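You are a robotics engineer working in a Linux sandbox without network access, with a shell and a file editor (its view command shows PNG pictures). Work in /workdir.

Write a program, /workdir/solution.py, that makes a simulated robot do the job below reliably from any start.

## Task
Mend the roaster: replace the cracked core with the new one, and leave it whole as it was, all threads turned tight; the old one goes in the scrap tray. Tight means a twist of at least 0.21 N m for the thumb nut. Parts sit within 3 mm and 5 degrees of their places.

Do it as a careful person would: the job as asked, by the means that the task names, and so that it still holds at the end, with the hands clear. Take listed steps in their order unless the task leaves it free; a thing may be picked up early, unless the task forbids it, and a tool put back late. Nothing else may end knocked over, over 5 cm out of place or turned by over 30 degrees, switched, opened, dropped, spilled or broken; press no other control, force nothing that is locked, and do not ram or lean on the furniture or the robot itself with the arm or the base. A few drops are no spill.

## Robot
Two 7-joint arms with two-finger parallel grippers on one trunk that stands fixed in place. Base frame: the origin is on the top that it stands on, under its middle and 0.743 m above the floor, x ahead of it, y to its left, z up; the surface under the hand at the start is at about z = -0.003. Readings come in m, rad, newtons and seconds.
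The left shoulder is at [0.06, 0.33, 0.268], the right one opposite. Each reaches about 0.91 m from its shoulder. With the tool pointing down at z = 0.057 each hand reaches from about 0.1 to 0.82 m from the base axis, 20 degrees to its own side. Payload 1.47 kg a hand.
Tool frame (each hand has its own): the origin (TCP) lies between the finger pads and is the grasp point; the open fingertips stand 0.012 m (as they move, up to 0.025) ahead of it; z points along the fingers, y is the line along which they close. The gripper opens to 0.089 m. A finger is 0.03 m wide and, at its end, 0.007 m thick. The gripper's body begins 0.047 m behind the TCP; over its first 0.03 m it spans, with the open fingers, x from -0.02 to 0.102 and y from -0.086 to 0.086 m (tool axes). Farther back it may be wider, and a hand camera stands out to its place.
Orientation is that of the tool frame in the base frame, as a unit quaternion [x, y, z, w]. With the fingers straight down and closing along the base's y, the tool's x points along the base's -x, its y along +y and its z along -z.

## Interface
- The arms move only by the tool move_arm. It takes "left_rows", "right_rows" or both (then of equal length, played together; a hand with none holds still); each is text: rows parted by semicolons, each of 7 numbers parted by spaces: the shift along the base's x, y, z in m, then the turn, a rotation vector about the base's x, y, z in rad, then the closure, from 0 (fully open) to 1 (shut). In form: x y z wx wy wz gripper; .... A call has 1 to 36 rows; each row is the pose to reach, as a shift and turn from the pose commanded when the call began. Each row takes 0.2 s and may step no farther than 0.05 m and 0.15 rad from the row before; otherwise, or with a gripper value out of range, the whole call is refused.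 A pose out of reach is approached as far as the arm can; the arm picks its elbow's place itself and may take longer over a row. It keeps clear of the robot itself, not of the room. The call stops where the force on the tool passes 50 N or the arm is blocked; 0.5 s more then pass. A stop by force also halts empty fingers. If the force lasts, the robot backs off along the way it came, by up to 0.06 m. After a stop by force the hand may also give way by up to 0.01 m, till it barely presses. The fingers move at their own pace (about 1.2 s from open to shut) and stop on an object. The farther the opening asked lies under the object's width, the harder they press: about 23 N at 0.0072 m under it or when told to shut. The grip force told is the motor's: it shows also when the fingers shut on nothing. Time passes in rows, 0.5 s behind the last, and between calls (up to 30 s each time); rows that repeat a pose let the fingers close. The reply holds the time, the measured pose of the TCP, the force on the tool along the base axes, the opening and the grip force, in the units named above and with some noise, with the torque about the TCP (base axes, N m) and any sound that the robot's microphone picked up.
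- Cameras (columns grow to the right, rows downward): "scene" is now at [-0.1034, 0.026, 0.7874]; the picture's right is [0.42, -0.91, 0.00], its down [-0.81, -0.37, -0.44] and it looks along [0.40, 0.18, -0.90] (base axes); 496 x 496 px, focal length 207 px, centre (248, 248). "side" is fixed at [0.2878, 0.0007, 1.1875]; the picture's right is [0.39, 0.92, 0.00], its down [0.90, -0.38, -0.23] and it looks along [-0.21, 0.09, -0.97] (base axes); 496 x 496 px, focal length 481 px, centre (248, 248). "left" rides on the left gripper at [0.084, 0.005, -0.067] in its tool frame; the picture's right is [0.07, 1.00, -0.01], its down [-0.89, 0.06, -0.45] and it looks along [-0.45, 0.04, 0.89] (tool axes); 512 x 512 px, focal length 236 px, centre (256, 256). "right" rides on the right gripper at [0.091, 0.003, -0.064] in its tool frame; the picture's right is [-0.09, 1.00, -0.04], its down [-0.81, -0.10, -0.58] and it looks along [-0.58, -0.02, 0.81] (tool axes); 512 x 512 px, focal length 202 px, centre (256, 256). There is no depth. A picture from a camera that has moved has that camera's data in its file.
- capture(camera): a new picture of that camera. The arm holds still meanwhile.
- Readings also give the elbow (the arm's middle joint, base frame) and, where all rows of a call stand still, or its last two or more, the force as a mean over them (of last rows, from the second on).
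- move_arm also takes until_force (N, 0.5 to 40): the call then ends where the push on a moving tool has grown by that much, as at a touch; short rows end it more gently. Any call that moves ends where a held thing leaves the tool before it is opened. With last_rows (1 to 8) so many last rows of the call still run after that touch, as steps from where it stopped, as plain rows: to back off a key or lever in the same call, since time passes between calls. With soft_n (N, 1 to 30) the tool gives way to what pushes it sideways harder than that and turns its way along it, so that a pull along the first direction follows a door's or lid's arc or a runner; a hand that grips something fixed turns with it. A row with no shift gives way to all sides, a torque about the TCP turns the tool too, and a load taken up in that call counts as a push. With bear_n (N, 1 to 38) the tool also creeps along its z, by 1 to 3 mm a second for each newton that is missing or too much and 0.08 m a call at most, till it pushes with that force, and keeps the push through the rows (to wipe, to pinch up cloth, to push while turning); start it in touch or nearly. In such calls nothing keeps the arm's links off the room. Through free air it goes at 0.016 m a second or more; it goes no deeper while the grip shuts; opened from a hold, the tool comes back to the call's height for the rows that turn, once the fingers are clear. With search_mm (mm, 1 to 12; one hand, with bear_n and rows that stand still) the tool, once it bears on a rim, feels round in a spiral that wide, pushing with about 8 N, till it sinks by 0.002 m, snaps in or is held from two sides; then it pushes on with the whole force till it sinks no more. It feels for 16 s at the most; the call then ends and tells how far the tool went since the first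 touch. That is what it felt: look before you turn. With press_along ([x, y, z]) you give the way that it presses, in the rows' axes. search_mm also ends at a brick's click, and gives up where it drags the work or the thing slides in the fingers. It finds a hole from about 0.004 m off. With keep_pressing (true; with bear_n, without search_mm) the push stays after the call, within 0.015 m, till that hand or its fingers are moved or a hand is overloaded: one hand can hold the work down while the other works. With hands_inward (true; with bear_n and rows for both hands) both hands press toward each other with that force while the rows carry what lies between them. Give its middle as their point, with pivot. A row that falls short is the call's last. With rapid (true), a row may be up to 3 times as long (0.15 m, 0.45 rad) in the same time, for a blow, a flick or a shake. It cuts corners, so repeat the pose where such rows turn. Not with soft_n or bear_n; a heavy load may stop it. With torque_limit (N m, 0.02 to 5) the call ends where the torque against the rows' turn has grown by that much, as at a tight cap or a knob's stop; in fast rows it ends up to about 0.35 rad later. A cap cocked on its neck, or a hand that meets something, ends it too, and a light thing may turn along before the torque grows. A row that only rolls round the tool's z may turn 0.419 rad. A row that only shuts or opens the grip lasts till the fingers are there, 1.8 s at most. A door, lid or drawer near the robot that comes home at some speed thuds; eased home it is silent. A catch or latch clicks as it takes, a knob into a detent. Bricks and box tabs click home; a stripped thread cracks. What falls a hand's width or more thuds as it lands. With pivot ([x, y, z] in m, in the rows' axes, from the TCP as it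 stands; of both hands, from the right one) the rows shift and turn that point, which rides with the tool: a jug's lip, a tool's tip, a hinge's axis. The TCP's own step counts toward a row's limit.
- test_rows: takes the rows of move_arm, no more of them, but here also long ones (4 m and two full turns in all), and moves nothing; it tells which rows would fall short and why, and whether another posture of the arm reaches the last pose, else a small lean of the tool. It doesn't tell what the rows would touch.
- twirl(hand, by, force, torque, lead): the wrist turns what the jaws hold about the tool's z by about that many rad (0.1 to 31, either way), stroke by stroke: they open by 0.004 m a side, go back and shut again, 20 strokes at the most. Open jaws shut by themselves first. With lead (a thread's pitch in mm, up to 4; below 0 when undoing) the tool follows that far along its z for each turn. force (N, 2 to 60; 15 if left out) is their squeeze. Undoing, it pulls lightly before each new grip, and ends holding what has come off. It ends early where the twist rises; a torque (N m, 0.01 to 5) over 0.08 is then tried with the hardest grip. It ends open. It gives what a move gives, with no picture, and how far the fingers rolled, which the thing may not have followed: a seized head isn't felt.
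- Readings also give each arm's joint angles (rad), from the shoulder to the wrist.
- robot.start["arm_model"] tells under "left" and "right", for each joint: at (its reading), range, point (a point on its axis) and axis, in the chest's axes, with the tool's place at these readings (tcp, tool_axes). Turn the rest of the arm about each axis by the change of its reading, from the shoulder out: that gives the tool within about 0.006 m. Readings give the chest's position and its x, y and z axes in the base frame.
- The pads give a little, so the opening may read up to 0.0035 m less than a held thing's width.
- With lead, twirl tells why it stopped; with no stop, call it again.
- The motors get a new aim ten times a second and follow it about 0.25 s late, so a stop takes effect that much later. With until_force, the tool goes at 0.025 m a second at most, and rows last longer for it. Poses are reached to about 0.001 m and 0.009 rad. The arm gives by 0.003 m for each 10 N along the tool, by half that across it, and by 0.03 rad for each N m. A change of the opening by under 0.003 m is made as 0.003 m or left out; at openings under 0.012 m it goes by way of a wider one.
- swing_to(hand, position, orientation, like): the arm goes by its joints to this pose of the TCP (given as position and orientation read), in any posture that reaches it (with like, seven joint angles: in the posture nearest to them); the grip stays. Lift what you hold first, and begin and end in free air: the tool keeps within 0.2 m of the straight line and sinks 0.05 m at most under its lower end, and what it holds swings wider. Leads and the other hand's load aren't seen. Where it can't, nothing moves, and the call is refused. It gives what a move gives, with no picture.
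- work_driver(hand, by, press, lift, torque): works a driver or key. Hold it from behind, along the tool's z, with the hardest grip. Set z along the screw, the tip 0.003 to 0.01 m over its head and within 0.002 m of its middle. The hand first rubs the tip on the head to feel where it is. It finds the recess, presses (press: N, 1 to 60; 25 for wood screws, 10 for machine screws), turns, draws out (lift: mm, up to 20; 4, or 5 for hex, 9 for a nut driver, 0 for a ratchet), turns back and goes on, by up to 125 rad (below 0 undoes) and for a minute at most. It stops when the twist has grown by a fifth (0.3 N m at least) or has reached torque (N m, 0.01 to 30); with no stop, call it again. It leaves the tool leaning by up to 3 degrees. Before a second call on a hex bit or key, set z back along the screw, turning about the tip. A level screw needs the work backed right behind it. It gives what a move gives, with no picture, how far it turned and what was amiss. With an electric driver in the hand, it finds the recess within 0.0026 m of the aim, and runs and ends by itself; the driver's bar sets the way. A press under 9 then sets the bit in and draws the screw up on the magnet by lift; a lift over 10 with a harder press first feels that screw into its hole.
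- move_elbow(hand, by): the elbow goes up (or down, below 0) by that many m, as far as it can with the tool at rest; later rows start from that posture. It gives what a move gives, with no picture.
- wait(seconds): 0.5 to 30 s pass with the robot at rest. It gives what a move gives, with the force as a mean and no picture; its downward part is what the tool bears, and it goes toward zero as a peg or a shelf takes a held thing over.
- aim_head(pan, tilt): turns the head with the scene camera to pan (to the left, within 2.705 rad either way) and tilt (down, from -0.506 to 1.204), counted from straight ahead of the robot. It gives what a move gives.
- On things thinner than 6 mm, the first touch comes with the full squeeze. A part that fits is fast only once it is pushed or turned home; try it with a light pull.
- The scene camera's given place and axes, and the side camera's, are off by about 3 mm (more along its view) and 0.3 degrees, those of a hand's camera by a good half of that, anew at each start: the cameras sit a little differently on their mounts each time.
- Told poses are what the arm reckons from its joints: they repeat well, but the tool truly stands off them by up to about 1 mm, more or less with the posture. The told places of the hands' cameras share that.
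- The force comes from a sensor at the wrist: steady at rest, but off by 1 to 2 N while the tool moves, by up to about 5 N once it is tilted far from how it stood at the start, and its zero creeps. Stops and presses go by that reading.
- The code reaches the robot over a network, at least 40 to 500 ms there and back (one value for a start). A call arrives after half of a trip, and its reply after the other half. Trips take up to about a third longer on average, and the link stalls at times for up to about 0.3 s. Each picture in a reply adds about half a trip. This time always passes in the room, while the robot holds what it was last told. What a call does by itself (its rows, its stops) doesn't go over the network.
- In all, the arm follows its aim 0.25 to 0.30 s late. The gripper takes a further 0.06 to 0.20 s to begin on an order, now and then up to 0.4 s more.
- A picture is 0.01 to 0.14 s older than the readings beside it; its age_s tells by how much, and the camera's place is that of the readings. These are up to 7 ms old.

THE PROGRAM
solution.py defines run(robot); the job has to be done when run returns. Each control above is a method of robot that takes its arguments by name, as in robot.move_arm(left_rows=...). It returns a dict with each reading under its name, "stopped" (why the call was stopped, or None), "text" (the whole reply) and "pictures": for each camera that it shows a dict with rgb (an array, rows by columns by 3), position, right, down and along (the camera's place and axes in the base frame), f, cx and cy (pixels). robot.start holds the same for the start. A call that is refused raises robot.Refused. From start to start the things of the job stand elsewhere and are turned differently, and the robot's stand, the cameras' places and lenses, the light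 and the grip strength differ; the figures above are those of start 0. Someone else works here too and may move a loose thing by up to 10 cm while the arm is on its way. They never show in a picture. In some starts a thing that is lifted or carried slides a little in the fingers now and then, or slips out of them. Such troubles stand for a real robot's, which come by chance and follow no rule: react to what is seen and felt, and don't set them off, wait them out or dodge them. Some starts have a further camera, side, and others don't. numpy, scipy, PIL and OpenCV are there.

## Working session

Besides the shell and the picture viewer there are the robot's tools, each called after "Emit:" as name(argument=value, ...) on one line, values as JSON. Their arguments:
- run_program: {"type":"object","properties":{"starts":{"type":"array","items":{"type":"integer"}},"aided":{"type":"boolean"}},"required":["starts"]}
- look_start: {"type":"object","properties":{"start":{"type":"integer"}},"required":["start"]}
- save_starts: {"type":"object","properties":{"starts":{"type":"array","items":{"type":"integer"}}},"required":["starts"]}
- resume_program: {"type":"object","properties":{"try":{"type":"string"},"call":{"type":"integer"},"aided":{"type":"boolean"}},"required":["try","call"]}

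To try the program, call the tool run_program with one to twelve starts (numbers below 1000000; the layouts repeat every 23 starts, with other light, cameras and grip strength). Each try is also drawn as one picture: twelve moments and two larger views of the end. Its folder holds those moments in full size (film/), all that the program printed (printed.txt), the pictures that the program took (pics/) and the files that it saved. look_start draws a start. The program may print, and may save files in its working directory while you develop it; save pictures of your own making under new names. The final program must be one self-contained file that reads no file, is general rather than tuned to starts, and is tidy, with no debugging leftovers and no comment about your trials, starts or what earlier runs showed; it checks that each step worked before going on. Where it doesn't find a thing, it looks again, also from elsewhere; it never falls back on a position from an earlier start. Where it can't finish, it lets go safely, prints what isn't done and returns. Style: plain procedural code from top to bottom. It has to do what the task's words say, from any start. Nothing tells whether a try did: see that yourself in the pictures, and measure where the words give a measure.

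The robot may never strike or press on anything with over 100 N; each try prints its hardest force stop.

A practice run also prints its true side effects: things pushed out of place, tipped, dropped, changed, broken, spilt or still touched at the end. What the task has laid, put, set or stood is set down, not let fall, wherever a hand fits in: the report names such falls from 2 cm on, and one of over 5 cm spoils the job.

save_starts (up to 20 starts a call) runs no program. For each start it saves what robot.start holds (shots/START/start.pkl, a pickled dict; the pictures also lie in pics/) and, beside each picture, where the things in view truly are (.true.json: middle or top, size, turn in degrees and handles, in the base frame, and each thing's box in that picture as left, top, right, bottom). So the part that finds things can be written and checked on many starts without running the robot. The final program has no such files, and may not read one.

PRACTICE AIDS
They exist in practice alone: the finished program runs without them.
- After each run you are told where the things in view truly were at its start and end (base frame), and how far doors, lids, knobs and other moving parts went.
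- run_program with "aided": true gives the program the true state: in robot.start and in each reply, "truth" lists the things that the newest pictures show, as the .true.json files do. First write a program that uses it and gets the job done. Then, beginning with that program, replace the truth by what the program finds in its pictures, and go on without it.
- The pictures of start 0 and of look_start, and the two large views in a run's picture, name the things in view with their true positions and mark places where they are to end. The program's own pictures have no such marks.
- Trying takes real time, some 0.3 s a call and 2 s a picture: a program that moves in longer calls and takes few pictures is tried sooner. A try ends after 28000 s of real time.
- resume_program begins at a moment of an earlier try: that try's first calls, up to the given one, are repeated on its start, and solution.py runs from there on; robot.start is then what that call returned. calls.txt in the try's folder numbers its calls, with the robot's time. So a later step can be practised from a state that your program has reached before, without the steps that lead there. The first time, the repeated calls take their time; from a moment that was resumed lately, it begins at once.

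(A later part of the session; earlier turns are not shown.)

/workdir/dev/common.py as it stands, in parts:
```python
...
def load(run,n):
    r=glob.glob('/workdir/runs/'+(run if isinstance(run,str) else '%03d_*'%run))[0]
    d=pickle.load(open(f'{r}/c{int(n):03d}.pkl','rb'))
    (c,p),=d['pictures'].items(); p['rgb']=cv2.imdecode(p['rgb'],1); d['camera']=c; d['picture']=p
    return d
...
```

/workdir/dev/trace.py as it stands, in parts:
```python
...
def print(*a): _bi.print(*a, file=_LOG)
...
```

```bash
cd /workdir && cat src/30_pictures.py src/35_parts.py src/36_fitting.py
```

```text
# ---------------------------------------------------------------- pictures

CELL = 0.005
GRID = np.stack(np.meshgrid(np.arange(-0.7, 0.9, CELL), np.arange(-1.0, 1.0, CELL),
                            indexing="ij"), -1)
TABLE_LENGTH, TABLE_DEPTH = 1.18, 0.715
WALL_GAP, FENCE_GAP = 0.065, 0.02
MOUNT_SPREAD = np.array([0.002, 0.002, 0.002, 0.002, 0.002, 0.002])


def project(view, points):
    """Pixels of points; those behind the camera fall far outside the picture."""
    local = (points - view["position"]) @ view["axes"]
    pixels = view["centre"] + view["f"] * local[..., :2] / np.maximum(local[..., 2:], 1e-4)
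    return np.where(local[..., 2:] > 1e-4, np.clip(pixels, -9999, 9999), -9999)


def rays(view, pixels):
    flat = (np.asarray(pixels, float) - view["centre"]) / view["f"]
    return np.concatenate([flat, np.ones_like(flat[..., :1])], -1) @ view["axes"].T


def on_plane(view, pixels, z):
    """Where the rays through pixels meet the level plane at height z."""
    ray = rays(view, pixels)
    return view["position"] + ray * (z - view["position"][2]) / np.minimum(ray[..., 2:], -1e-3)


def sample(image, pixels, outside=0.0):
    """The image's values at pixels, interpolated."""
    pixels = pixels.astype(np.float32)
    spread = pixels.reshape(-1, pixels.shape[-2], 2)
    values = cv2.remap(image.astype(np.float32, copy=False), spread, None, cv2.INTER_LINEAR,
                       borderValue=(outside,) * 4)
    return values.reshape(pixels.shape[:-1] + image.shape[2:])


def tones(rgb):
    """Log brightness, redness and blueness; the last two barely change with the light."""
    red, green, blue = cv2.split(np.log(rgb + 8))
    return np.dstack([(red + green + blue) / 3, red - green, blue - (red + green) / 2])


def finger_blocks(gap):
    """Blocks round the fingers and the gripper's body, in tool axes."""
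    tip, blocks = tip_reach(gap), [block([0, 0], -0.05, 0.02, 0.045, 0.07, foot=-0.15)]
    for way in (1, -1):
        for top, inner, width in ((0.0, 0.0, 0.0075), (0.012, 0.0, 0.011), (0.03, 0.0, 0.018),
                                  (0.042, 0.002, 0.036), (0.056, 0.002, 0.055)):
            blocks.append(block([0, way * (gap / 2 + inner + width / 2)], tip - top, 0,
                                0.03 + 0.08 * top, width, foot=-0.07))
    return blocks


def covered(view, hits):
    """A mask of the pixels whose rays hit something, by a test on unit rays."""
    rows, columns = view["smooth"].shape[:2]
    ray = rays(view, np.stack(np.meshgrid(np.arange(1.5, columns, 4), np.arange(1.5, rows, 4)), -1))
    mask = hits(ray / np.linalg.norm(ray, axis=2, keepdims=True)).astype(np.float32)
    return cv2.resize(cv2.dilate(mask, np.ones((3, 3))), (columns, rows), interpolation=cv2.INTER_NEAREST)


def meets_arms(view, ray):
    """Which rays meet the mast or the arms, leaving out the camera's own hand."""
    balls = [MAST_BALLS[:-1]]
    for hand in ARMS:
        outfit = hand_balls(hand, ARMS[hand]["gap"])
        centres, radii = arm_balls(hand, outfit=outfit[:0] if hand == view["camera"] else outfit)
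        balls.append(np.c_[centres[0], radii])
    offsets, radii = np.vstack(balls)[:, :3] - view["position"], np.vstack(balls)[:, 3] * 1.1
    distances = np.linalg.norm(offsets, axis=1)
    seen = distances > radii + 0.012
    return (ray @ offsets[seen].T > np.sqrt(distances[seen] ** 2 - radii[seen] ** 2)).any(2)


def meets_fingers(view, ray):
    eye, ray = (view["position"] - view["tcp"]) @ view["tool"], (ray @ view["tool"])[..., None, :]
    x, y, _, half_length, half_width, radius, foot, top = np.array(view["fingers"]).T
    half = np.c_[half_length + radius, half_width + radius, (top - foot) / 2] / np.abs(ray)
    middle = (np.c_[x, y, (top + foot) / 2] - eye) / ray
    return (np.maximum((middle - half).max(-1), 0) < (middle + half).min(-1)).any(-1)


def remounted(view, mounts):
    """A view with its camera's place corrected by how that sits on its hand."""
    if view["camera"] not in mounts:
        return view
    shift, turn = mounts[view["camera"]].reshape(2, 3) @ view["tool"].T
    return {**view, "position": view["told"][0] + shift, "axes": about(turn) @ view["told"][1]}


def as_view(camera, picture):
    """A picture with its camera's place, its edges, its tones and what the robot hides."""
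    told = np.array(picture["position"]), np.array([picture[k] for k in ("right", "down", "along")]).T
    smooth = cv2.GaussianBlur(picture["rgb"].astype(np.float32), (0, 0), 0.7)
    dx, dy = (cv2.Sobel(smooth, -1, *order, scale=0.15) for order in ((1, 0), (0, 1)))
    power = (dx * dx + dy * dy).sum(2)
    grain = max(2.2 * np.sqrt(np.percentile(power, 35)), 2.5)
    field = np.dstack([(dx * dx - dy * dy).sum(2), 2 * (dx * dy).sum(2)]) / (power + 9 * grain ** 2)[..., None]
    view = {"camera": camera, "told": told, "position": told[0], "axes": told[1], "f": picture["f"],
            "centre": np.array([picture["cx"], picture["cy"]]) - 0.5, "smooth": smooth,
            "grain": grain, "field": cv2.GaussianBlur(field.astype(np.float32), (0, 0), 1.2)}
    fingers = 0.0
    if camera in ARMS:
        arm = ARMS[camera]
        view.update(tcp=arm["position"], tool=arm["tool"], fingers=finger_blocks(arm["gap"]))
        view = remounted(view, {camera: arm["mount"]})
        fingers = covered(view, lambda ray: meets_fingers(view, ray))
    view["arms"] = covered(view, lambda ray: meets_arms(view, ray))
    view["tones"] = np.where((view["arms"] + fingers > 0)[..., None], np.nan, tones(smooth))
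    return view


def look(camera):
    return as_view(camera, call("capture", camera=camera)["pictures"][camera])


def grid_at(z):
    return np.dstack([GRID, np.full(GRID.shape[:2], z)])


def fit_table(views):
    """The middle and turn of the table, by its four edges in the head's pictures."""
    mounts = np.array([[0.06, 0.36], [0.06, -0.36]])
    reach = np.array([TABLE_DEPTH, TABLE_LENGTH]) / 2
    size = np.round(2 * reach / CELL).astype(int)
    images = [view["tones"] for view in views]
    near_mounts = grid_at(0)[(np.abs(GRID - [0.1, 0]) < [0.12, 0.4]).all(2)]
    colours = [np.nanmedian(sample(image, project(view, near_mounts), np.nan), axis=0)
               for view, image in zip(views, images)]

    def best_at(yaw):
        score = np.zeros(GRID.shape[:2], np.float32)
        flats = [sample(image, project(view, grid_at(STATE["table"]) @ about(UP * yaw).T), np.nan)
                 for view, image in zip(views, images)]
        for flat, colour in zip(flats, colours):
            flat = (flat - colour) * np.float32([0.3, 1.5, 1.0])
            unlike = np.sqrt((flat ** 2).sum(2))
            for axis in (0, 1):
                step = np.sqrt(((np.roll(flat, 2, axis) - np.roll(flat, -2, axis)) ** 2).sum(2))
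                step = step / (step + 0.12) - 0.2
                box = (size[1], 1) if axis == 0 else (1, size[0])
                for way in (1, -1):
                    inside = np.exp(-(np.roll(unlike, 3 * way, axis) / 0.25) ** 2)
                    edge = cv2.boxFilter(np.nan_to_num(step * inside), -1, box, normalize=False)
                    score += np.roll(edge, -way * (size[axis] // 2), axis)
        for mount in mounts @ about(UP * yaw)[:2, :2]:
            score[(np.abs(GRID - mount) > reach).any(2)] = -1
        score = cv2.GaussianBlur(score, (0, 0), 1.0)
        cell = np.unravel_index(score.argmax(), score.shape)
        return score[cell], yaw, tuple(about(UP * yaw) @ at_height(GRID[cell], 0))

    rough = max(best_at(yaw) for yaw in np.radians(np.arange(-24, 25, 2)))[1]
    _, yaw, middle = max(best_at(rough + turn) for turn in np.radians(np.arange(-1.5, 1.6, 0.5)))
    return np.array(middle), yaw if np.dot(middle, heading(yaw)) > 0.06 else yaw + np.pi


# ------------------------------------------------------------ part models

# Each kind of part is described at the nominal size, from the middle of its foot:
#   solids  blocks that it fills
#   edges   points, with their directions, on the edges that show in a picture
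#   walls   upright round walls (radius, foot, top, x), whose outline shows as well
#   cues    pairs of points, with the way in which the first one's tone differs
BRIGHTER, REDDER, YELLOWER = (2.0, 0.0, 0.0), (0.0, 3.0, 0.0), (0.0, 0.0, -2.5)
ROD_X, ROD_TOP = 0.0728, 0.181


def ring(radius, z, x=0.0, count=None):
    angles = np.linspace(0, 2 * np.pi, count or int(np.clip(radius * 2200, 14, 56)), endpoint=False)
    cos, sin, zero = np.cos(angles), np.sin(angles), np.zeros_like(angles)
    return np.c_[x + radius * cos, radius * sin, zero + z, -sin, cos, zero]


def line(first, second, count):
    return np.c_[np.linspace(first, second, count), np.tile(np.subtract(second, first), (count, 1))]


def cue(first, second, tone):
    return np.c_[first[:, :3], second[:, :3], np.tile(tone, (len(first), 1))]


def ring_cue(first, second, tone, count=8):
    return cue(ring(*first, count=count), ring(*second, count=count), tone)


def yoke_line(way, y, count):
    return line([way * 0.046, y, 0.0108], [way * 0.084, y, 0.0108], count)


KINDS = {
    "base": dict(
        solids=[block([0, 0], 0.03, 0.0815, foot=0)]
        + [block([x, 0], ROD_TOP, 0.003, foot=0) for x in (ROD_X, -ROD_X)],
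        edges=[ring(0.0815, 0.03), ring(0.0512, 0.033), ring(0.0212, 0.04),
               ring(0.00205, ROD_TOP, ROD_X, 24), ring(0.00205, ROD_TOP, -ROD_X, 24)],
        walls=[(0.0029, 0.05, 0.175, x) for x in (ROD_X, -ROD_X)],
        cues=[ring_cue((0.098, 0.0), (0.072, 0.03), YELLOWER)]),
    "core": dict(
        solids=[block([0, 0], 0.123, 0.029, foot=0)],
        edges=[ring(0.029, 0.123), ring(0.0228, 0.1226), ring(0.0293, 0.001)],
        walls=[(0.0293, 0.005, 0.118, 0)],
        cues=[ring_cue((0.026, 0.123), (0.016, 0.123), BRIGHTER, 12)]),
    "jacket": dict(
        solids=[block([0, 0], 0.129, 0.0578, foot=0), block([0, 0], 0.161, 0.0283, foot=0)],
        edges=[ring(0.0283, 0.161), ring(0.0238, 0.1605), ring(0.058, 0.1285), ring(0.0595, 0.001)],
        walls=[(0.059, 0.005, 0.122, 0)],
        cues=[ring_cue((0.051, 0.13), (0.08, 0.13), REDDER),
              ring_cue((0.051, 0.13), (0.026, 0.161), REDDER)]),
    "yoke": dict(
        solids=[block([0, 0], 0.0108, 0, 0.175, 0.0254, foot=0), block([0, 0], 0.0108, 0.0432, foot=0)],
        edges=[ring(0.0432, 0.0108)[np.r_[4:25, 32:53]], ring(0.032, 0.0108, count=24)]
        + [yoke_line(way, y, 10) for way in (1, -1) for y in (0.0127, -0.0127)]
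        + [line([x, -0.01, 0.0108], [x, 0.01, 0.0108], 8) for x in (0.0875, -0.0875)],
        walls=[],
        cues=[cue(yoke_line(way, 2.8 * y, 3), yoke_line(way, y, 3), BRIGHTER)
              for way in (1, -1) for y in (0.008, -0.008)]
        + [ring_cue((0.052, 0.0108), (0.0375, 0.0108), BRIGHTER)[[1, 2, 3, 5, 6, 7]]]),
    "nut": dict(
        solids=[block([0, 0], 0.0158, 0.0125, foot=0)],
        edges=[ring(0.0126, 0.0158, count=36), ring(0.003, 0.0158, count=20)],
        walls=[],
        cues=[ring_cue((0.008, 0.0158), (0.0, 0.0158), BRIGHTER, 5),
              ring_cue((0.008, 0.0158), (0.022, 0.0158), YELLOWER, 5)]),
    "lid": dict(
        solids=[block([0, 0], 0.01, 0.0309, foot=0), block([0, 0], 0.0325, 0.011, foot=0)],
        edges=[ring(0.0309, 0.01), ring(0.011, 0.0325), ring(0.008, 0.036)],
        walls=[],
        cues=[ring_cue((0.023, 0.012), (0.004, 0.036), BRIGHTER, 12)]),
}
# The parts of the whole roaster from the bottom up, each with its kind and its seat on the base.
PARTS = {"base": ("base", [0, 0, 0]), "cracked core": ("core", [0, 0, 0.03]),
         "jacket": ("jacket", [0, 0, 0.03]), "yoke": ("yoke", [0, 0, 0.1598]),
         "first nut": ("nut", [ROD_X, 0, 0.1706]), "second nut": ("nut", [-ROD_X, 0, 0.1706]),
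         "lid": ("lid", [0, 0, 0.1837]), "new core": ("core", [0, 0, 0.03])}


def kind_of(name):
    return KINDS[PARTS[name][0]]


def pose_of(name):
    """Where a part's foot is, and its axes; a held part is kept in its tool's frame."""
    thing = THINGS[name]
    if thing["where"] not in ARMS:
        return thing["place"], thing["axes"]
    arm = ARMS[thing["where"]]
    return arm["position"] + arm["tool"] @ thing["place"], arm["tool"] @ thing["axes"]


def set_pose(name, place, axes, where=None):
    """Note a part's pose, and where it is: seated, loose or in a hand."""
    where = where or THINGS[name]["where"]
    if where in ARMS:
        tool = ARMS[where]["tool"]
        place, axes = (place - ARMS[where]["position"]) @ tool, tool.T @ axes
    THINGS[name] = {"where": where, "place": place, "axes": axes}


def on_part(name, points):
    """Points of a part's model in the base frame."""
    place, axes = pose_of(name)
    return place + STATE["scale"] * np.asarray(points) @ axes.T


def parts_that_are(where):
    return [name for name in PARTS if name in THINGS and THINGS[name]["where"] == where]


# ----------------------------------------------------------- finding parts

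def hidden(view, points):
    """Which points lie behind a part, behind the robot or outside the picture."""
    toward = view["position"] - points
    toward /= np.linalg.norm(toward, axis=1, keepdims=True)
    steps = np.cumsum(np.geomspace(0.002, 0.012, 45))[:, None, None]
    trail = points + steps * toward
    ahead = (trail - view["position"]) @ view["axes"][:, 2] > 0.02
    blocked = np.zeros(ahead.shape, bool)
    for name in THINGS:
        place, axes = pose_of(name)
        local = (trail - place) @ axes / STATE["scale"]
        blocked |= block_distances(local, kind_of(name)["solids"]).min(2) < -0.0007
    if view["camera"] in ARMS:
        local = (trail - view["tcp"]) @ view["tool"]
        blocked |= block_distances(local, view["fingers"]).min(2) < 0.0005
    return (blocked & ahead).any(0) | (sample(view["arms"], project(view, points), 1.0) > 0)


def outline(name, view):
    """The points, with directions, where a part should show an edge in a picture."""
    place, axes = pose_of(name)
    eye = (view["position"] - place) @ axes / STATE["scale"]
    rows = list(kind_of(name)["edges"])
    for radius, foot, top, x in kind_of(name)["walls"]:
        if apart(eye, [x, 0]) > 1.15 * radius:
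            for way in (1, -1):
                angle = bearing(eye - [x, 0, 0]) + way * np.arccos(radius / apart(eye, [x, 0]))
                limb = radius * heading(angle) + [x, 0, 0]
                rows.append(line(limb + UP * foot, limb + UP * top, 10))
    rows = np.vstack(rows)
    rows = np.c_[on_part(name, rows[:, :3]), rows[:, 3:] @ axes.T]
    return rows[~hidden(view, rows[:, :3])]


def nearest_edges(view, pixels, normals, window):
    """How far along its normal each pixel has an edge, and whether it has one at all."""
    offsets = np.arange(-window - 0.5, window + 0.6, 0.5)
    across = pixels[:, None] + offsets[:, None] * normals[:, None]
    strength, crosswise = (
        np.linalg.norm(sample(view["smooth"], across + step) - sample(view["smooth"], across - step), axis=2)
        for step in (0.6 * normals[:, None], 0.6 * normals[:, None, ::-1] * [1, -1]))
    before, here, after = strength[:, :-2], strength[:, 1:-1], strength[:, 2:]
    peaks = (here >= before) & (here > after) & (here > 2 * crosswise[:, 1:-1]) & (here > view["grain"])
    merit = peaks * np.sqrt(here) / (1 + (offsets[1:-1] / window) ** 2)
    best = np.arange(len(pixels)), merit.argmax(1)
    bend = np.minimum(before - 2 * here + after, -1e-6)
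    return (offsets[1:-1] + np.clip(0.25 * (before - after) / bend, -0.25, 0.25))[best], peaks[best]


def fit(names, views, spread, frame=np.eye(3), pivot=None, calibrate=False, least=0.5):
    """Move parts as one until their outlines lie on the edges in the pictures.

    The spread tells how far they may be off: three shifts and three turns in
    the frame's axes, and their growth. Gives the share of the outline that has
    an edge; under the least share the parts are left as they were.
    """
    pivot = pose_of(names[0])[0] if pivot is None else pivot
    outlines = [(view, np.vstack([outline(name, view) for name in names])) for view in views]
    outlines = [(view, rows) for view, rows in outlines if len(rows) >= 15]
    if not outlines:
        return 0.0
    normals = [project(view, rows[:, :3] + 1e-3 * rows[:, 3:]) - project(view, rows[:, :3])
               for view, rows in outlines]
    normals = [n[:, ::-1] * [1, -1] / np.linalg.norm(n, axis=1, keepdims=True) for n in normals]
    spread = np.r_[spread, np.tile(MOUNT_SPREAD, 2) * calibrate]
    free = np.flatnonzero(spread)
    mounts = np.r_[np.zeros(7), ARMS["left"]["mount"], ARMS["right"]["mount"]]

    def changes(guess):
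        return guess @ np.diag(spread)[free]

    def carried(change, points):
        turn = np.swapaxes(about(change[..., 3:6] @ frame.T), -1, -2)
        growth = 1 + change[..., None, 6:7]
        return pivot + change[..., None, :3] @ frame.T + (points - pivot) @ turn * growth

    def pixels(guess):
        change = changes(guess)
        mount = dict(zip(SIDE, (mounts + change)[7:].reshape(2, 6)))
        return [project(remounted(view, mount), carried(change, rows[:, :3])) for view, rows in outlines]

    def edges(guess, window):
        found = [nearest_edges(view, spots, normal, window)
                 for (view, _), spots, normal in zip(outlines, pixels(guess), normals)]
        return map(np.concatenate, zip(*found))

    def refined(guess):
        here = np.vstack(pixels(guess))
        slopes = np.stack([((np.vstack(pixels(guess + step)) - here) * np.vstack(normals)).sum(1) / 0.01
                           for step in 0.01 * np.eye(len(free))], 1)
        for window in (5, 5, 4, 3, 3, 2, 2, 2):
            offsets, found = edges(guess, window)
            weighed = slopes.T * (0.4 * found / (1 + (3 * offsets / window) ** 2))
            guess = guess + np.linalg.solve(weighed @ slopes + np.eye(len(free)),
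                                            weighed @ offsets - guess - mounts[free] / spread[free])
        offsets, found = edges(guess, 2)
        return np.mean(found * np.exp(-(offsets / 1.2) ** 2)), guess

    guesses = STATE["dice"].normal(size=(2000, len(free))) * (free < 7)
    support = 0.0
    for (view, rows), normal in zip(outlines, normals):
        some = slice(None, None, len(rows) // 90 + 1)
        x, y = normal[some].T
        field = sample(view["field"], project(view, carried(changes(guesses), rows[some, :3])))
        support = support + (field * np.c_[x * x - y * y, 2 * x * y]).sum((1, 2))
    starts = [np.zeros(len(free)), *guesses[np.argsort(-support)[:4]]]
    share, guess = max(map(refined, starts), key=lambda result: result[0] - 0.003 * result[1] @ result[1])
    if share >= least:
        change = changes(guess)
        for name in names:
            place, axes = pose_of(name)
            set_pose(name, carried(change, place[None])[0], about(frame @ change[3:6]) @ axes)
        STATE["scale"] *= 1 + change[6]
        ARMS["left"]["mount"], ARMS["right"]["mount"] = (mounts + change)[7:].reshape(2, 6)
    return share


def is_round(names):
    return not {"base", "yoke"} & set(names)


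def likely_poses(names, views, places, count):
    """The places and turns at which the pictures' tones look most like the parts."""
    place, axes = pose_of(names[0])
    cues = [np.vstack(kind_of(name)["cues"]) for name in names]
    pairs = np.vstack([on_part(name, rows[:, :6].reshape(-1, 3)) for name, rows in zip(names, cues)])
    pairs, ways = (pairs - place) @ axes, np.vstack(cues)[:, 6:].astype(np.float32)

    def likeness(spots, yaw):
        points = spots[:, None] + pairs @ about(UP * yaw).T
        seen = [sample(view["tones"], project(view, points), np.nan) for view in views]
        return sum(np.nan_to_num(np.tanh(((s[:, ::2] - s[:, 1::2]) * ways).sum(2)) - 0.3).mean(1)
                   for s in seen)

    places = places[np.argsort(-likeness(places, 0.0))[:1500]]
    yaws = [0.0] if is_round(names) else np.radians(np.arange(0, 180, 6))
    scores = np.stack([likeness(places, yaw) for yaw in yaws], 1)
    poses = []
    while len(poses) < count and scores.max() > 0:
        spot, turn = np.unravel_index(scores.argmax(), scores.shape)
        poses.append((places[spot], yaws[turn]))
        scores[apart(places.T, places[spot]) < 0.015] = -1
    return poses


def put_at(names, place, yaw):
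    """Suppose parts to stand upright at a place, turned by as little as their symmetry allows."""
    old_place, old_axes = pose_of(names[0])
    old_yaw = bearing(old_axes[:, 0])
    turn = about(UP * (old_yaw + wrapped(yaw - old_yaw, np.pi) * (not is_round(names)))) @ old_axes.T
    for name in names:
        own_place, own_axes = pose_of(name)
        set_pose(name, place + turn @ (own_place - old_place), turn @ own_axes)


def level_spread(names, shift, turn=0.04, rise=0.0, growth=0.0):
    return [shift, shift, rise, 0, 0, 0 if is_round(names) else turn, growth]


def find(names, views, places, growth=0.0, least=0.55, count=5):
    """Look for parts that stand upright at any of some places; gives how well they were seen."""
    before, best = (dict(THINGS), STATE["scale"]), None
    for place, yaw in likely_poses(names, views, places, count):
        put_at(names, place, yaw)
        fit(names, views, level_spread(names, 0.004, growth=growth), least=0.0)
        share = fit(names, views, level_spread(names, 0.002, rise=0.001, growth=growth), least=0.0)
        if share >= least:
            least, best = share, (dict(THINGS), STATE["scale"])
        THINGS.update(before[0])
        STATE["scale"] = before[1]
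    if best is None:
        return 0.0
    THINGS.update(best[0])
    STATE["scale"] = best[1]
    return least
```

```bash
cd /workdir && cat dev/common.py dev/trace.py dev/aid.py dev/e7.py dev/log.sh dev/show.py dev/mont.py; ls runs; ls shots/3 shots/3/pics
```

```text
import sys,glob,pickle,json,time
sys.path.insert(0,'/workdir/dev')
from mont import mont
for f in sorted(glob.glob('/workdir/src/*.py')): exec(compile(open(f).read(),f,'exec'))
np.set_printoptions(precision=4,suppress=True,linewidth=200)
def fake(d):
    STATE.update(table=-0.005,dice=np.random.default_rng(0))
    for h in SIDE:
        ARMS[h]=dict(shoulder=np.array([.06,.33*SIDE[h],.268]),joints=np.array(d[h+'_joint angles']),gap=d[h+'_finger_gap'],load=np.zeros((0,4)),eye=np.array([.087,0,-.066]),range=np.array([[-3.054, -2.024, -3.054, -0.052, -3.054, -1.658, -3.054],[3.054, 2.059, 3.054, 3.159, 3.054, 3.106, 3.054]]))
def poly(im,view,P,col=(0,255,0),k=1,closed=True,th=1):
    uv=project(view,np.array(P)); 
    cv2.polylines(im,[np.round(((uv+.5)*k-.5)*16).astype(np.int32)],closed,col,th,cv2.LINE_AA,4)
def load(run,n):
    r=glob.glob('/workdir/runs/'+(run if isinstance(run,str) else '%03d_*'%run))[0]
    d=pickle.load(open(f'{r}/c{int(n):03d}.pkl','rb'))
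    (c,p),=d['pictures'].items(); p['rgb']=cv2.imdecode(p['rgb'],1); d['camera']=c; d['picture']=p
    return d
def truth(n):
    T={}
    for m in (n%23,n%23+23):
      for f in sorted(glob.glob(f'/workdir/shots/{m}/pics/*.true.json')):
        for t in json.load(open(f))['things']:
            if 'centre' in t or t['name'] not in T: T[t['name']]=t
    z0=T['roaster base']['foot_top_z'][0]; T['z0']=z0; T['s']=(T['roaster lid']['foot_top_z'][1]-z0)/.22; T['c']=at_height(T['roaster jacket']['centre'],z0); T['yaw']=np.radians(T['roaster base']['yaw'])
    return T
def shot(n): return pickle.load(open(f'/workdir/shots/{n}/start.pkl','rb'))

import pickle as _pk, time as _tm
_plain_call = call
import builtins as _bi
_LOG = open('log.txt', 'w', buffering=1)
def print(*a): _bi.print(*a, file=_LOG)
_N = [0, _tm.process_time()]
def _fmt(v): return np.array2string(np.array(v), precision=4, suppress_small=True, max_line_width=200, separator=',').replace(' ', '')
def call(control, **a):
    cpu = _tm.process_time() - _N[1]
    try: r = _plain_call(control, **a)
    except Setback as e:
        print('#  REFUSED', e); raise
    finally: _N[1] = _tm.process_time()
    _N[0] += 1
    h = a.get('hand') or a.get('camera') or ('left' if 'left_rows' in a else 'right')
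    ex = {k: v for k, v in r.items() if not k.startswith(('left_', 'right_', 'chest', 'head ', 'left joints', 'right joints', 'stopped', 'stops so', 'hardest')) and k not in ('text', 'pictures', 'truth', 't')}
    op = {k: v for k, v in a.items() if k not in ('hand', 'camera', 'left_rows', 'right_rows', 'position', 'orientation', 'like')}
    s = f"#{_N[0]} {r.get('t')} {control} {h}" + (f" cpu{cpu:.1f}" if cpu > 0.5 else '')
    if h in ARMS and control != 'capture':
        A = ARMS[h]
        s += f" {_fmt(A['position'])} yaw{bearing(A['tool'][:,0]):.2f} F{_fmt(A['force'])} M{_fmt(A['moment'])} g{A['gap']}/{A['squeeze']}"
        if 'like' in a: s += f" q{_fmt(A['joints'].round(2))} dq{np.abs(A['joints']-a['like']).max():.3f}"
    print(s, op or '', r['stopped'] or '', ex or '')
    if r.get('pictures'):
        d = {k: v for k, v in r.items() if k != 'text'}
        d['pictures'] = {c: {k: (cv2.imencode('.png', v)[1] if k == 'rgb' else v) for k, v in p.items()} for c, p in r['pictures'].items()}
        _pk.dump(d, open('c%03d.pkl' % _N[0], 'wb'))
    if 'truth' in r: STATE['truth'] = r['truth']
    return r
def tru(name): return [t for t in STATE.get('truth') or STATE['robot'].start['truth'] if t['name'] == name]
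def tr(*names):
    for n in names:
        for t in tru(n): print('     T', n, t.get('centre') or t.get('top'), t['yaw'], t.get('tilt'), t.get('foot_top_z'), t['size'])
def aided_room(robot):
    begin(robot)
    v=as_view(robot.start['pictures']['scene']); v['robot']=robot_mask(v)
    m,yaw=fit_table([v]); set_walls(m,yaw)
    SHAPES['basket']=[block(m+about(UP*yaw)@[0.22,0.42,0],0.13,0,0.24,0.3,yaw)]
    for t in tru('leaflet'): SHAPES['leaflet']=[block(t['centre'],t['size'][2]*k,0,t['size'][0],t['size'][1]*(1.34-k),np.radians(t['yaw'])) for k in (.34,.67,1)]
    if not tru('leaflet'): SHAPES['leaflet']=[block(m+about(UP*yaw)@[0.2,0.0,0],0.28,0,0.24,0.5,yaw)]
    for t in tru('new core'): SHAPES['new']=[block(t['centre'],t['foot_top_z'][1],t['size'][0]/2)]
    j=tru('roaster jacket')[0]; s=j['size'][0]/0.118; z0=tru('roaster base')[0]['foot_top_z'][0]; c=at_height(j['centre'],z0); yw=np.radians(j['yaw'])
    SHAPES['roaster']=[block(c,z0+.03*s,.085*s),block(c,z0+.16*s,.059*s),block(c,z0+.22*s,.03*s),block(c,z0+.186*s,.014*s,.146*s,0,yw)]
    return c,s,yw
def look(h): return call('capture',camera=h)
def rel(h,d,**k): return move(h,ARMS[h]['position']+np.array(d),**k)
def goto(h,p,zs,yaws,gap,skip=('table',),load=None):
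    ways=[[(at_height(p,z),pointing_down(y)) for z in zs] for y in yaws]
    pl=best_plan(h,ways,np.vstack([hand_balls(h,gap),ARMS[h]['load']]),skip)
    print('plan',pl['room'],pl['sweep'][0].round(2),pl['sweep'][-1].round(2)); travel(pl); return pl
ALL=np.arange(-np.pi,np.pi,0.26)
def setdown(h,p,z,gap,name,r,ht,yaws=ALL):
    goto(h,p,[z+0.05,z,z+0.08],yaws,gap); look(h)
    move(h,at_height(p,z+0.008)); rel(h,[0,0,-0.016],until_force=3); move(h,gap=gap); look(h); rel(h,[0,0,0.06]); look(h)
    ARMS[h]['load']=np.zeros((0,4)); SHAPES[name]=[block(p,ht,r)]
def resumed_room(robot,n):
    import json,glob
    d=_pk.load(open(f'/workdir/shots/{n}/start.pkl','rb')); T={}
    for f in sorted(glob.glob(f'/workdir/shots/{n}/pics/*.true.json')):
        for t in json.load(open(f))['things']: T[t['name'],tuple(t.get('centre') or t['top'])]=t
    d['truth']=list(T.values())
    class R: start=d
    out=aided_room(R); STATE['robot']=robot; STATE['truth']=d['truth']; call('wait',seconds=0.5)
    for h in ARMS: ARMS[h]['closure']=1.0 if ARMS[h]['squeeze']>10 else closure_for(ARMS[h]['gap'])
    return out
def T(h,*n):
    call('capture',camera=h); tr(*n)
def touch(h,z,f=3,step=.002):
    return move(h,at_height(ARMS[h]['position'],z),step=step,until_force=f)
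def there(h,p,tool=None):
    move(h,p,tool); move(h,p,tool)
def probe(h,seat,tool,top,offs,name):
    for o in offs:
        print('PROBE',name,o)
        there(h,seat+tool[:,1]*o+UP*top,tool); r=touch(h,seat[2]-.003); print('    depth',ARMS[h]['position'][2]-seat[2]); T(h,name,'roaster base')
        if o: move(h,at_height(ARMS[h]['position'],seat[2]+top),step=.01)
def run(robot):
    c,s,yw=aided_room(robot); z0=c[2]; h='left' if c[1]<0 else 'right'; sh=ARMS[OTHER[h]]['shoulder']
    nuts=sorted([c+heading(yw)*.0728*s*k for k in (1,-1)],key=lambda p:-apart(p,sh))
    z=z0+.171*s+.0265; p=nuts[0]; amp=3.5
    move(h,gap=.036)
    ways=[[(at_height(p,z+.04),pointing_down(y)),(at_height(p,z),pointing_down(y))]+[(at_height(p,z),pointing_down(y-amp*k/3)) for k in (1,2,3)] for y in ALL]
    pl=best_plan(h,ways,hand_balls(h,0.036),('roaster',)); travel(pl); tool=pl['way'][0][1]
    def N():
        look(h); print('   NUT',[t['yaw'] for t in tru('thumb nut') if apart(t['centre'],p)<.02])
    N(); there(h,at_height(p,z+.02),tool); there(h,at_height(p,z),tool)
    r=call('twirl',hand=h,by=1.0,force=30,torque=0.26,lead=1); N()
    move(h,gap=0)
    for lim in (.3,.4,.5):
        play(h,[[0,0,0,0,0,-.06*i,1] for i in range(1,11)],torque_limit=lim); N()
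    play(h,[[0,0,0,0,0,-.3*i,1] for i in range(1,4)]); N()
    move(h,gap=.036); rel(h,[0,0,.05]); N()
    z=z0+.22*s+0.011; goto(h,c,[z+.04,z,z+.06],ALL,0.04,('roaster',)); move(h,at_height(c,z)); move(h,gap=0); rel(h,[0,0,.06]); ARMS[h]['load']=np.array([[0,0,.03,.032]])
    cand=np.array([[x,y,.03] for x in (.12,.15,.18) for y in np.arange(-.12,.13,.02)]); d=block_distances(cand,[b for n in SHAPES if n!='table' for b in SHAPES[n]]).min(1)
    setdown(h,cand[d.argmax()],z0+0.036*s+0.011,0.04,'lid',.031,.035)
    z=z0+.171*s+.024; move(h,gap=.088)
    pl=goto(h,c,[z+.06,z],[yw+np.pi,yw],0.085,('roaster',)); tool=pl['way'][0][1]
    there(h,at_height(c,z),tool); move(h,gap=0,rest=2); T(h,'roaster base')
    for k in range(5): rel(h,[0,0,.0025],rest=2); T(h,'roaster base')
    move(h,at_height(c,z)); move(h,gap=.088); rel(h,[0,0,.05])
#!/bin/bash
cat /workdir/runs/$(printf %03d $1)_start$2/log.txt | grep -v ' capture ' | sed 's/stopped in row/row/; s/the force on the tool//; s/; the commanded[^{]*//; s/move_arm //; s/[a-z]* hand out of reach, approached as far as the arm can//; s/changed by as much as was asked/TOUCH/; s/ ([a-z]* hand)://' | cut -c1-${3:-200}
import sys,pickle,cv2,glob,numpy as np
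sys.path.insert(0,'/workdir/dev')
from mont import mont
run=glob.glob('/workdir/runs/%03d_*'%int(sys.argv[1]))[0]; cols=int(sys.argv[2]); ims=[];lab=[]
ns=sys.argv[3:] or [f[-7:-4] for f in sorted(glob.glob(run+'/c*.pkl'))]
for n in ns:
    d=pickle.load(open(f'{run}/c{int(n):03d}.pkl','rb'))
    for c,p in d['pictures'].items():
        im=cv2.imdecode(p['rgb'],1)[...,::-1]
        if cols>3: im=cv2.resize(im,(1560//cols,)*2,interpolation=cv2.INTER_AREA)
        ims.append(im); lab.append(f'{n} {c}')
mont(ims,cols,'/workdir/pics/m.png',lab)
import sys,cv2,numpy as np
def mont(ims,cols,out,labels=None):
    h=max(i.shape[0] for i in ims); w=max(i.shape[1] for i in ims)
    rows=(len(ims)+cols-1)//cols
    M=np.zeros((rows*h,cols*w,3),np.uint8)
    for k,i in enumerate(ims):
        r,c=divmod(k,cols)
        M[r*h:r*h+i.shape[0],c*w:c*w+i.shape[1]]=i
        if labels: cv2.putText(M,str(labels[k]),(c*w+4,r*h+18),0,0.55,(0,255,255),2)
    cv2.imwrite(out,M)
if __name__=='__main__':
    out=sys.argv[1]; cols=int(sys.argv[2]); fs=sys.argv[3:]
    mont([cv2.imread(f) for f in fs],cols,out,[f[-28:] for f in fs])
003_start2
004_start2
005_start2
006_start2
007_start2
008_start2
009_start2
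010_start2
011_start2
012_start2
013_start1
013_start17
014_start0
014_start13
014_start17
014_start21
014_start3
014_start9
015_start1
015_start17
shots/3:
pics
start.pkl

shots/3/pics:
000_left.json
000_left.png
000_left.true.json
000_right.json
000_right.png
000_right.true.json
000_scene.json
000_scene.png
000_scene.true.json
000_side.json
000_side.png
000_side.true.json
```

View /workdir/start0/pics/000_scene.png

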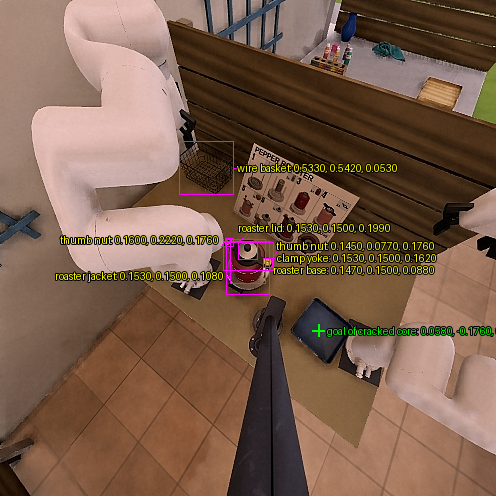

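```bash
cd /workdir && for r in 008 010 011 012; do echo $r $(ls runs/${r}_*/c*.pkl | sed 's/.*c\([0-9]*\).pkl/\1/' | tr '\n' ' '); done; for r in runs/013* runs/014* runs/015*; do echo $r $(ls $r/c*.pkl 2>/dev/null| sed 's/.*c\([0-9]*\).pkl/\1/' | tr '\n' ' '); done; python3 dev/show.py 8 6
```

```text
008 003 006 010 014 016 019 023 027 032 037 042 045 048 052 056 058 062 066 070 075 080 085 090 095 100 103 106 110 114 116
010 006 010 012 014 022 024 026 028 031 033 035 038 042 044 048 050 053 059 061 062
011 012 014 016 018 020 022 026 031 036 043 047 049 051 053 057 059 063 068 073 078 081 084 088 090 094 096 100 102 106 111 116 121 126 128 130 132 136 140 144 146
012 007 009 012 016 021 026 031 033 036 039 042 045 048 051 054 057 060 062 064 066 068 070 072 074 076 083 085 090 094 098 101 104 107 110 113 116 119 122 125 128 131 134 136 140 142 144 146 148 152
runs/013_start1 005 015 020 025 030 035 040 043
runs/013_start17 003 013 018 023 028 033 038 041
runs/014_start0 005 011 014 016 018 020 023 032 036 038 046 048 050 052 054 056
runs/014_start13 003 009 012 014 016 018 021 031 035 037 047 049 051 053 055 057
runs/014_start17 003 009 012 014 016 018 021 033 037 039 046 048 050 052 054 056
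runs/014_start21 004 010 013 015 017 019 022 031 035 037 044 046 048 050 052 054
runs/014_start3 004 010 013 015 017 019 022 031 035 037 044 046 048 050 052 054
runs/014_start9 004 010 013 015 017 019 022 033 037 039 048 050 052 054 056 058
runs/015_start1
runs/015_start17
```

View /workdir/pics/m.png

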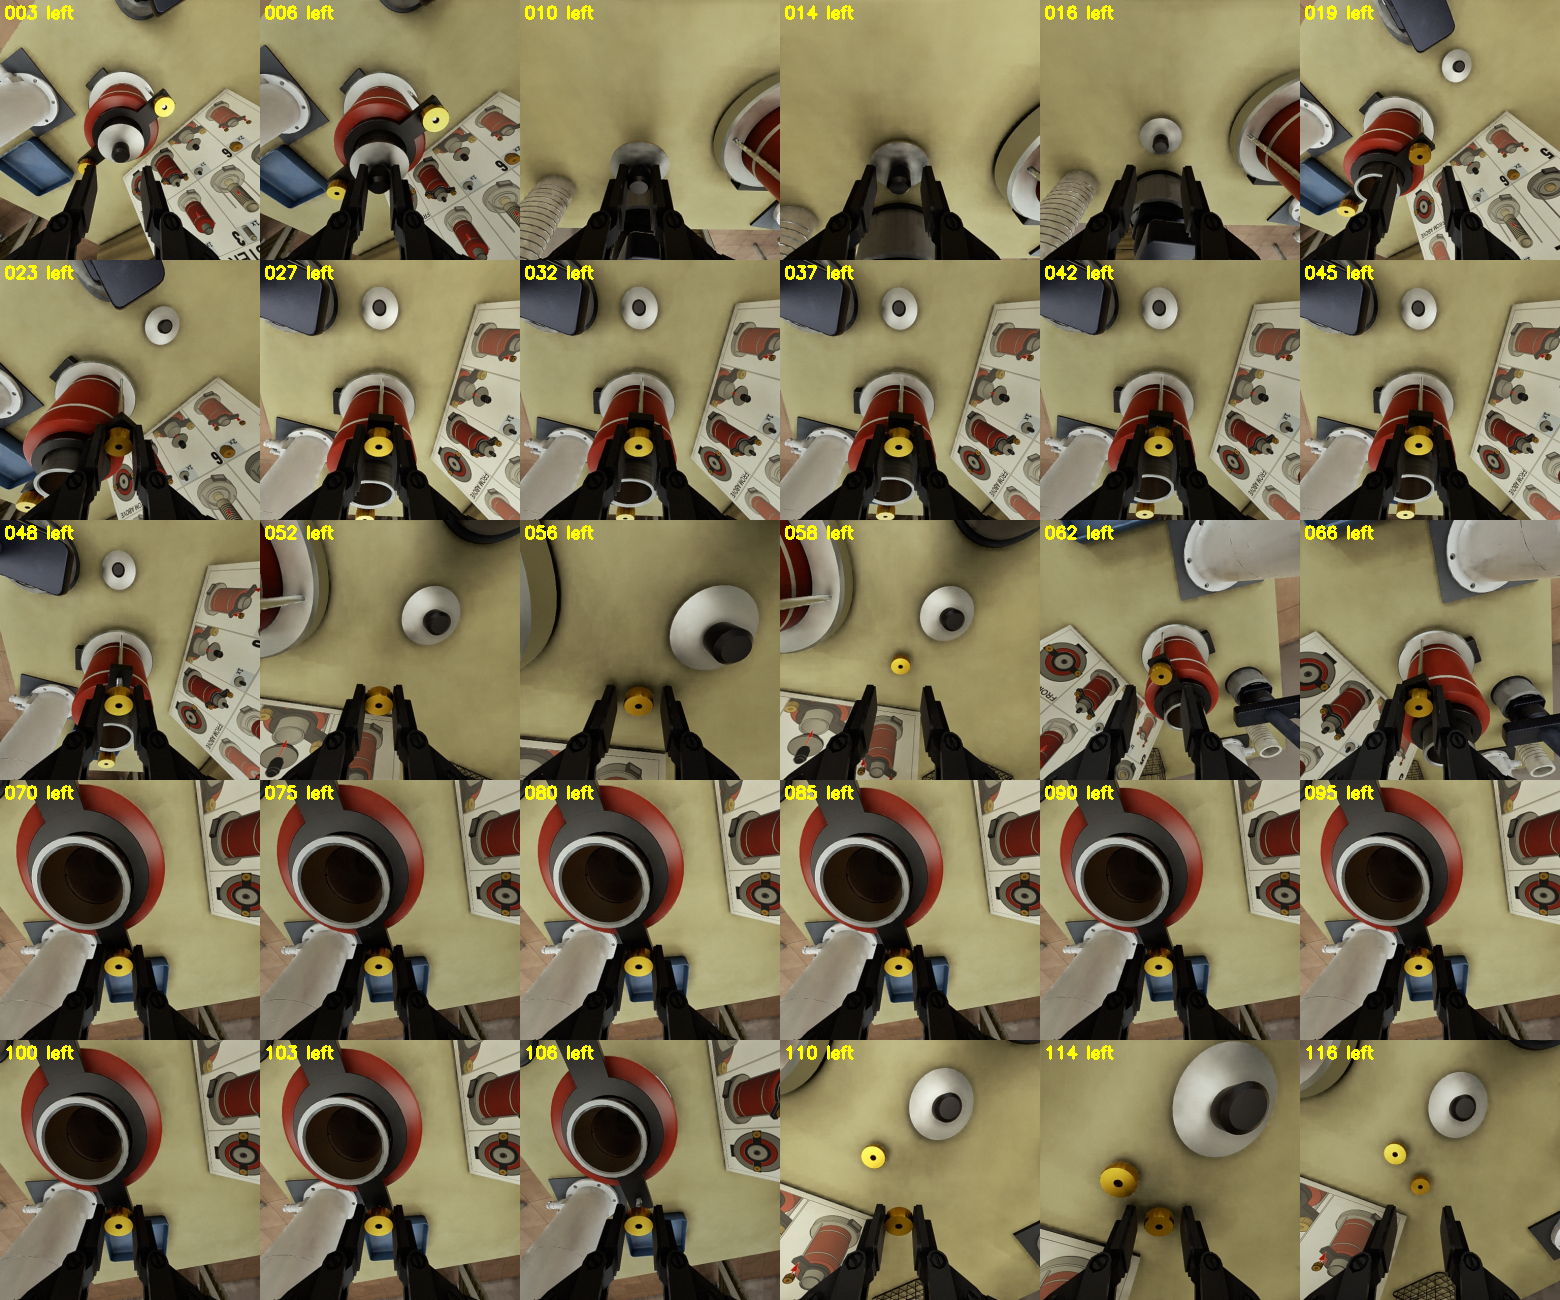

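```bash
cd /workdir && python3 -c "
import pickle
d=pickle.load(open('runs/008_start2/c019.pkl','rb')); print(list(d)); print({k:v for k,v in d['pictures']['left'].items() if k!='rgb'}); print(d['truth'][:3])
d=pickle.load(open('shots/3/start.pkl','rb')); print(list(d)); print(d['arm_model']['left'].keys()); print(d['arm_model']['left']['range'],d['arm_model']['left']['point'][:2]); print(d['head pan, tilt'])
"
```

```text
['stopped', 'taken', 'truth', 'pictures']
{'position': array([ 0.087 , -0.0268,  0.2923]), 'right': array([0.479 , 0.8767, 0.0423]), 'down': array([ 0.776 , -0.4456,  0.4464]), 'along': array([ 0.4102, -0.1809, -0.8939]), 'f': 255.7, 'cx': 256.0, 'cy': 256.0, 'age_s': 0.04}
[{'name': 'roaster base', 'centre': [0.173, -0.145, 0.084], 'size': [0.163, 0.175, 0.175], 'yaw': -78.0, 'tilt': 0, 'foot_top_z': [-0.004, 0.171]}, {'name': 'new core', 'centre': [-0.011, 0.139, 0.056], 'size': [0.057, 0.057, 0.119], 'yaw': -69.0, 'tilt': 0, 'foot_top_z': [-0.004, 0.115]}, {'name': 'roaster jacket', 'centre': [0.179, -0.144, 0.103], 'size': [0.114, 0.114, 0.156], 'yaw': -78.0, 'tilt': 0, 'foot_top_z': [0.025, 0.18]}]
['stopped', 'text', 't', 'left_position', 'left_orientation', 'left_wrist_force', 'left_moment', 'left_finger_gap', 'left_grip_force', 'left_joint angles', 'left_elbow', 'right_position', 'right_orientation', 'right_wrist_force', 'right_moment', 'right_finger_gap', 'right_grip_force', 'right_joint angles', 'right_elbow', 'chest position', 'chest axes', 'head pan, tilt', 'pictures', 'arm_model']
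dict_keys(['at', 'range', 'point', 'axis', 'slides', 'tcp', 'tool_axes'])
[[-3.05433, 3.05433], [-2.02458, 2.05949], [-3.05433, 3.05433], [-0.05236, 3.15905], [-3.05433, 3.05433], [-1.65806, 3.10669], [-3.05433, 3.05433]] [[0.06, 0.33, 0.0], [0.06, 0.33, 0.0]]
[-0.52, 1.211]
```

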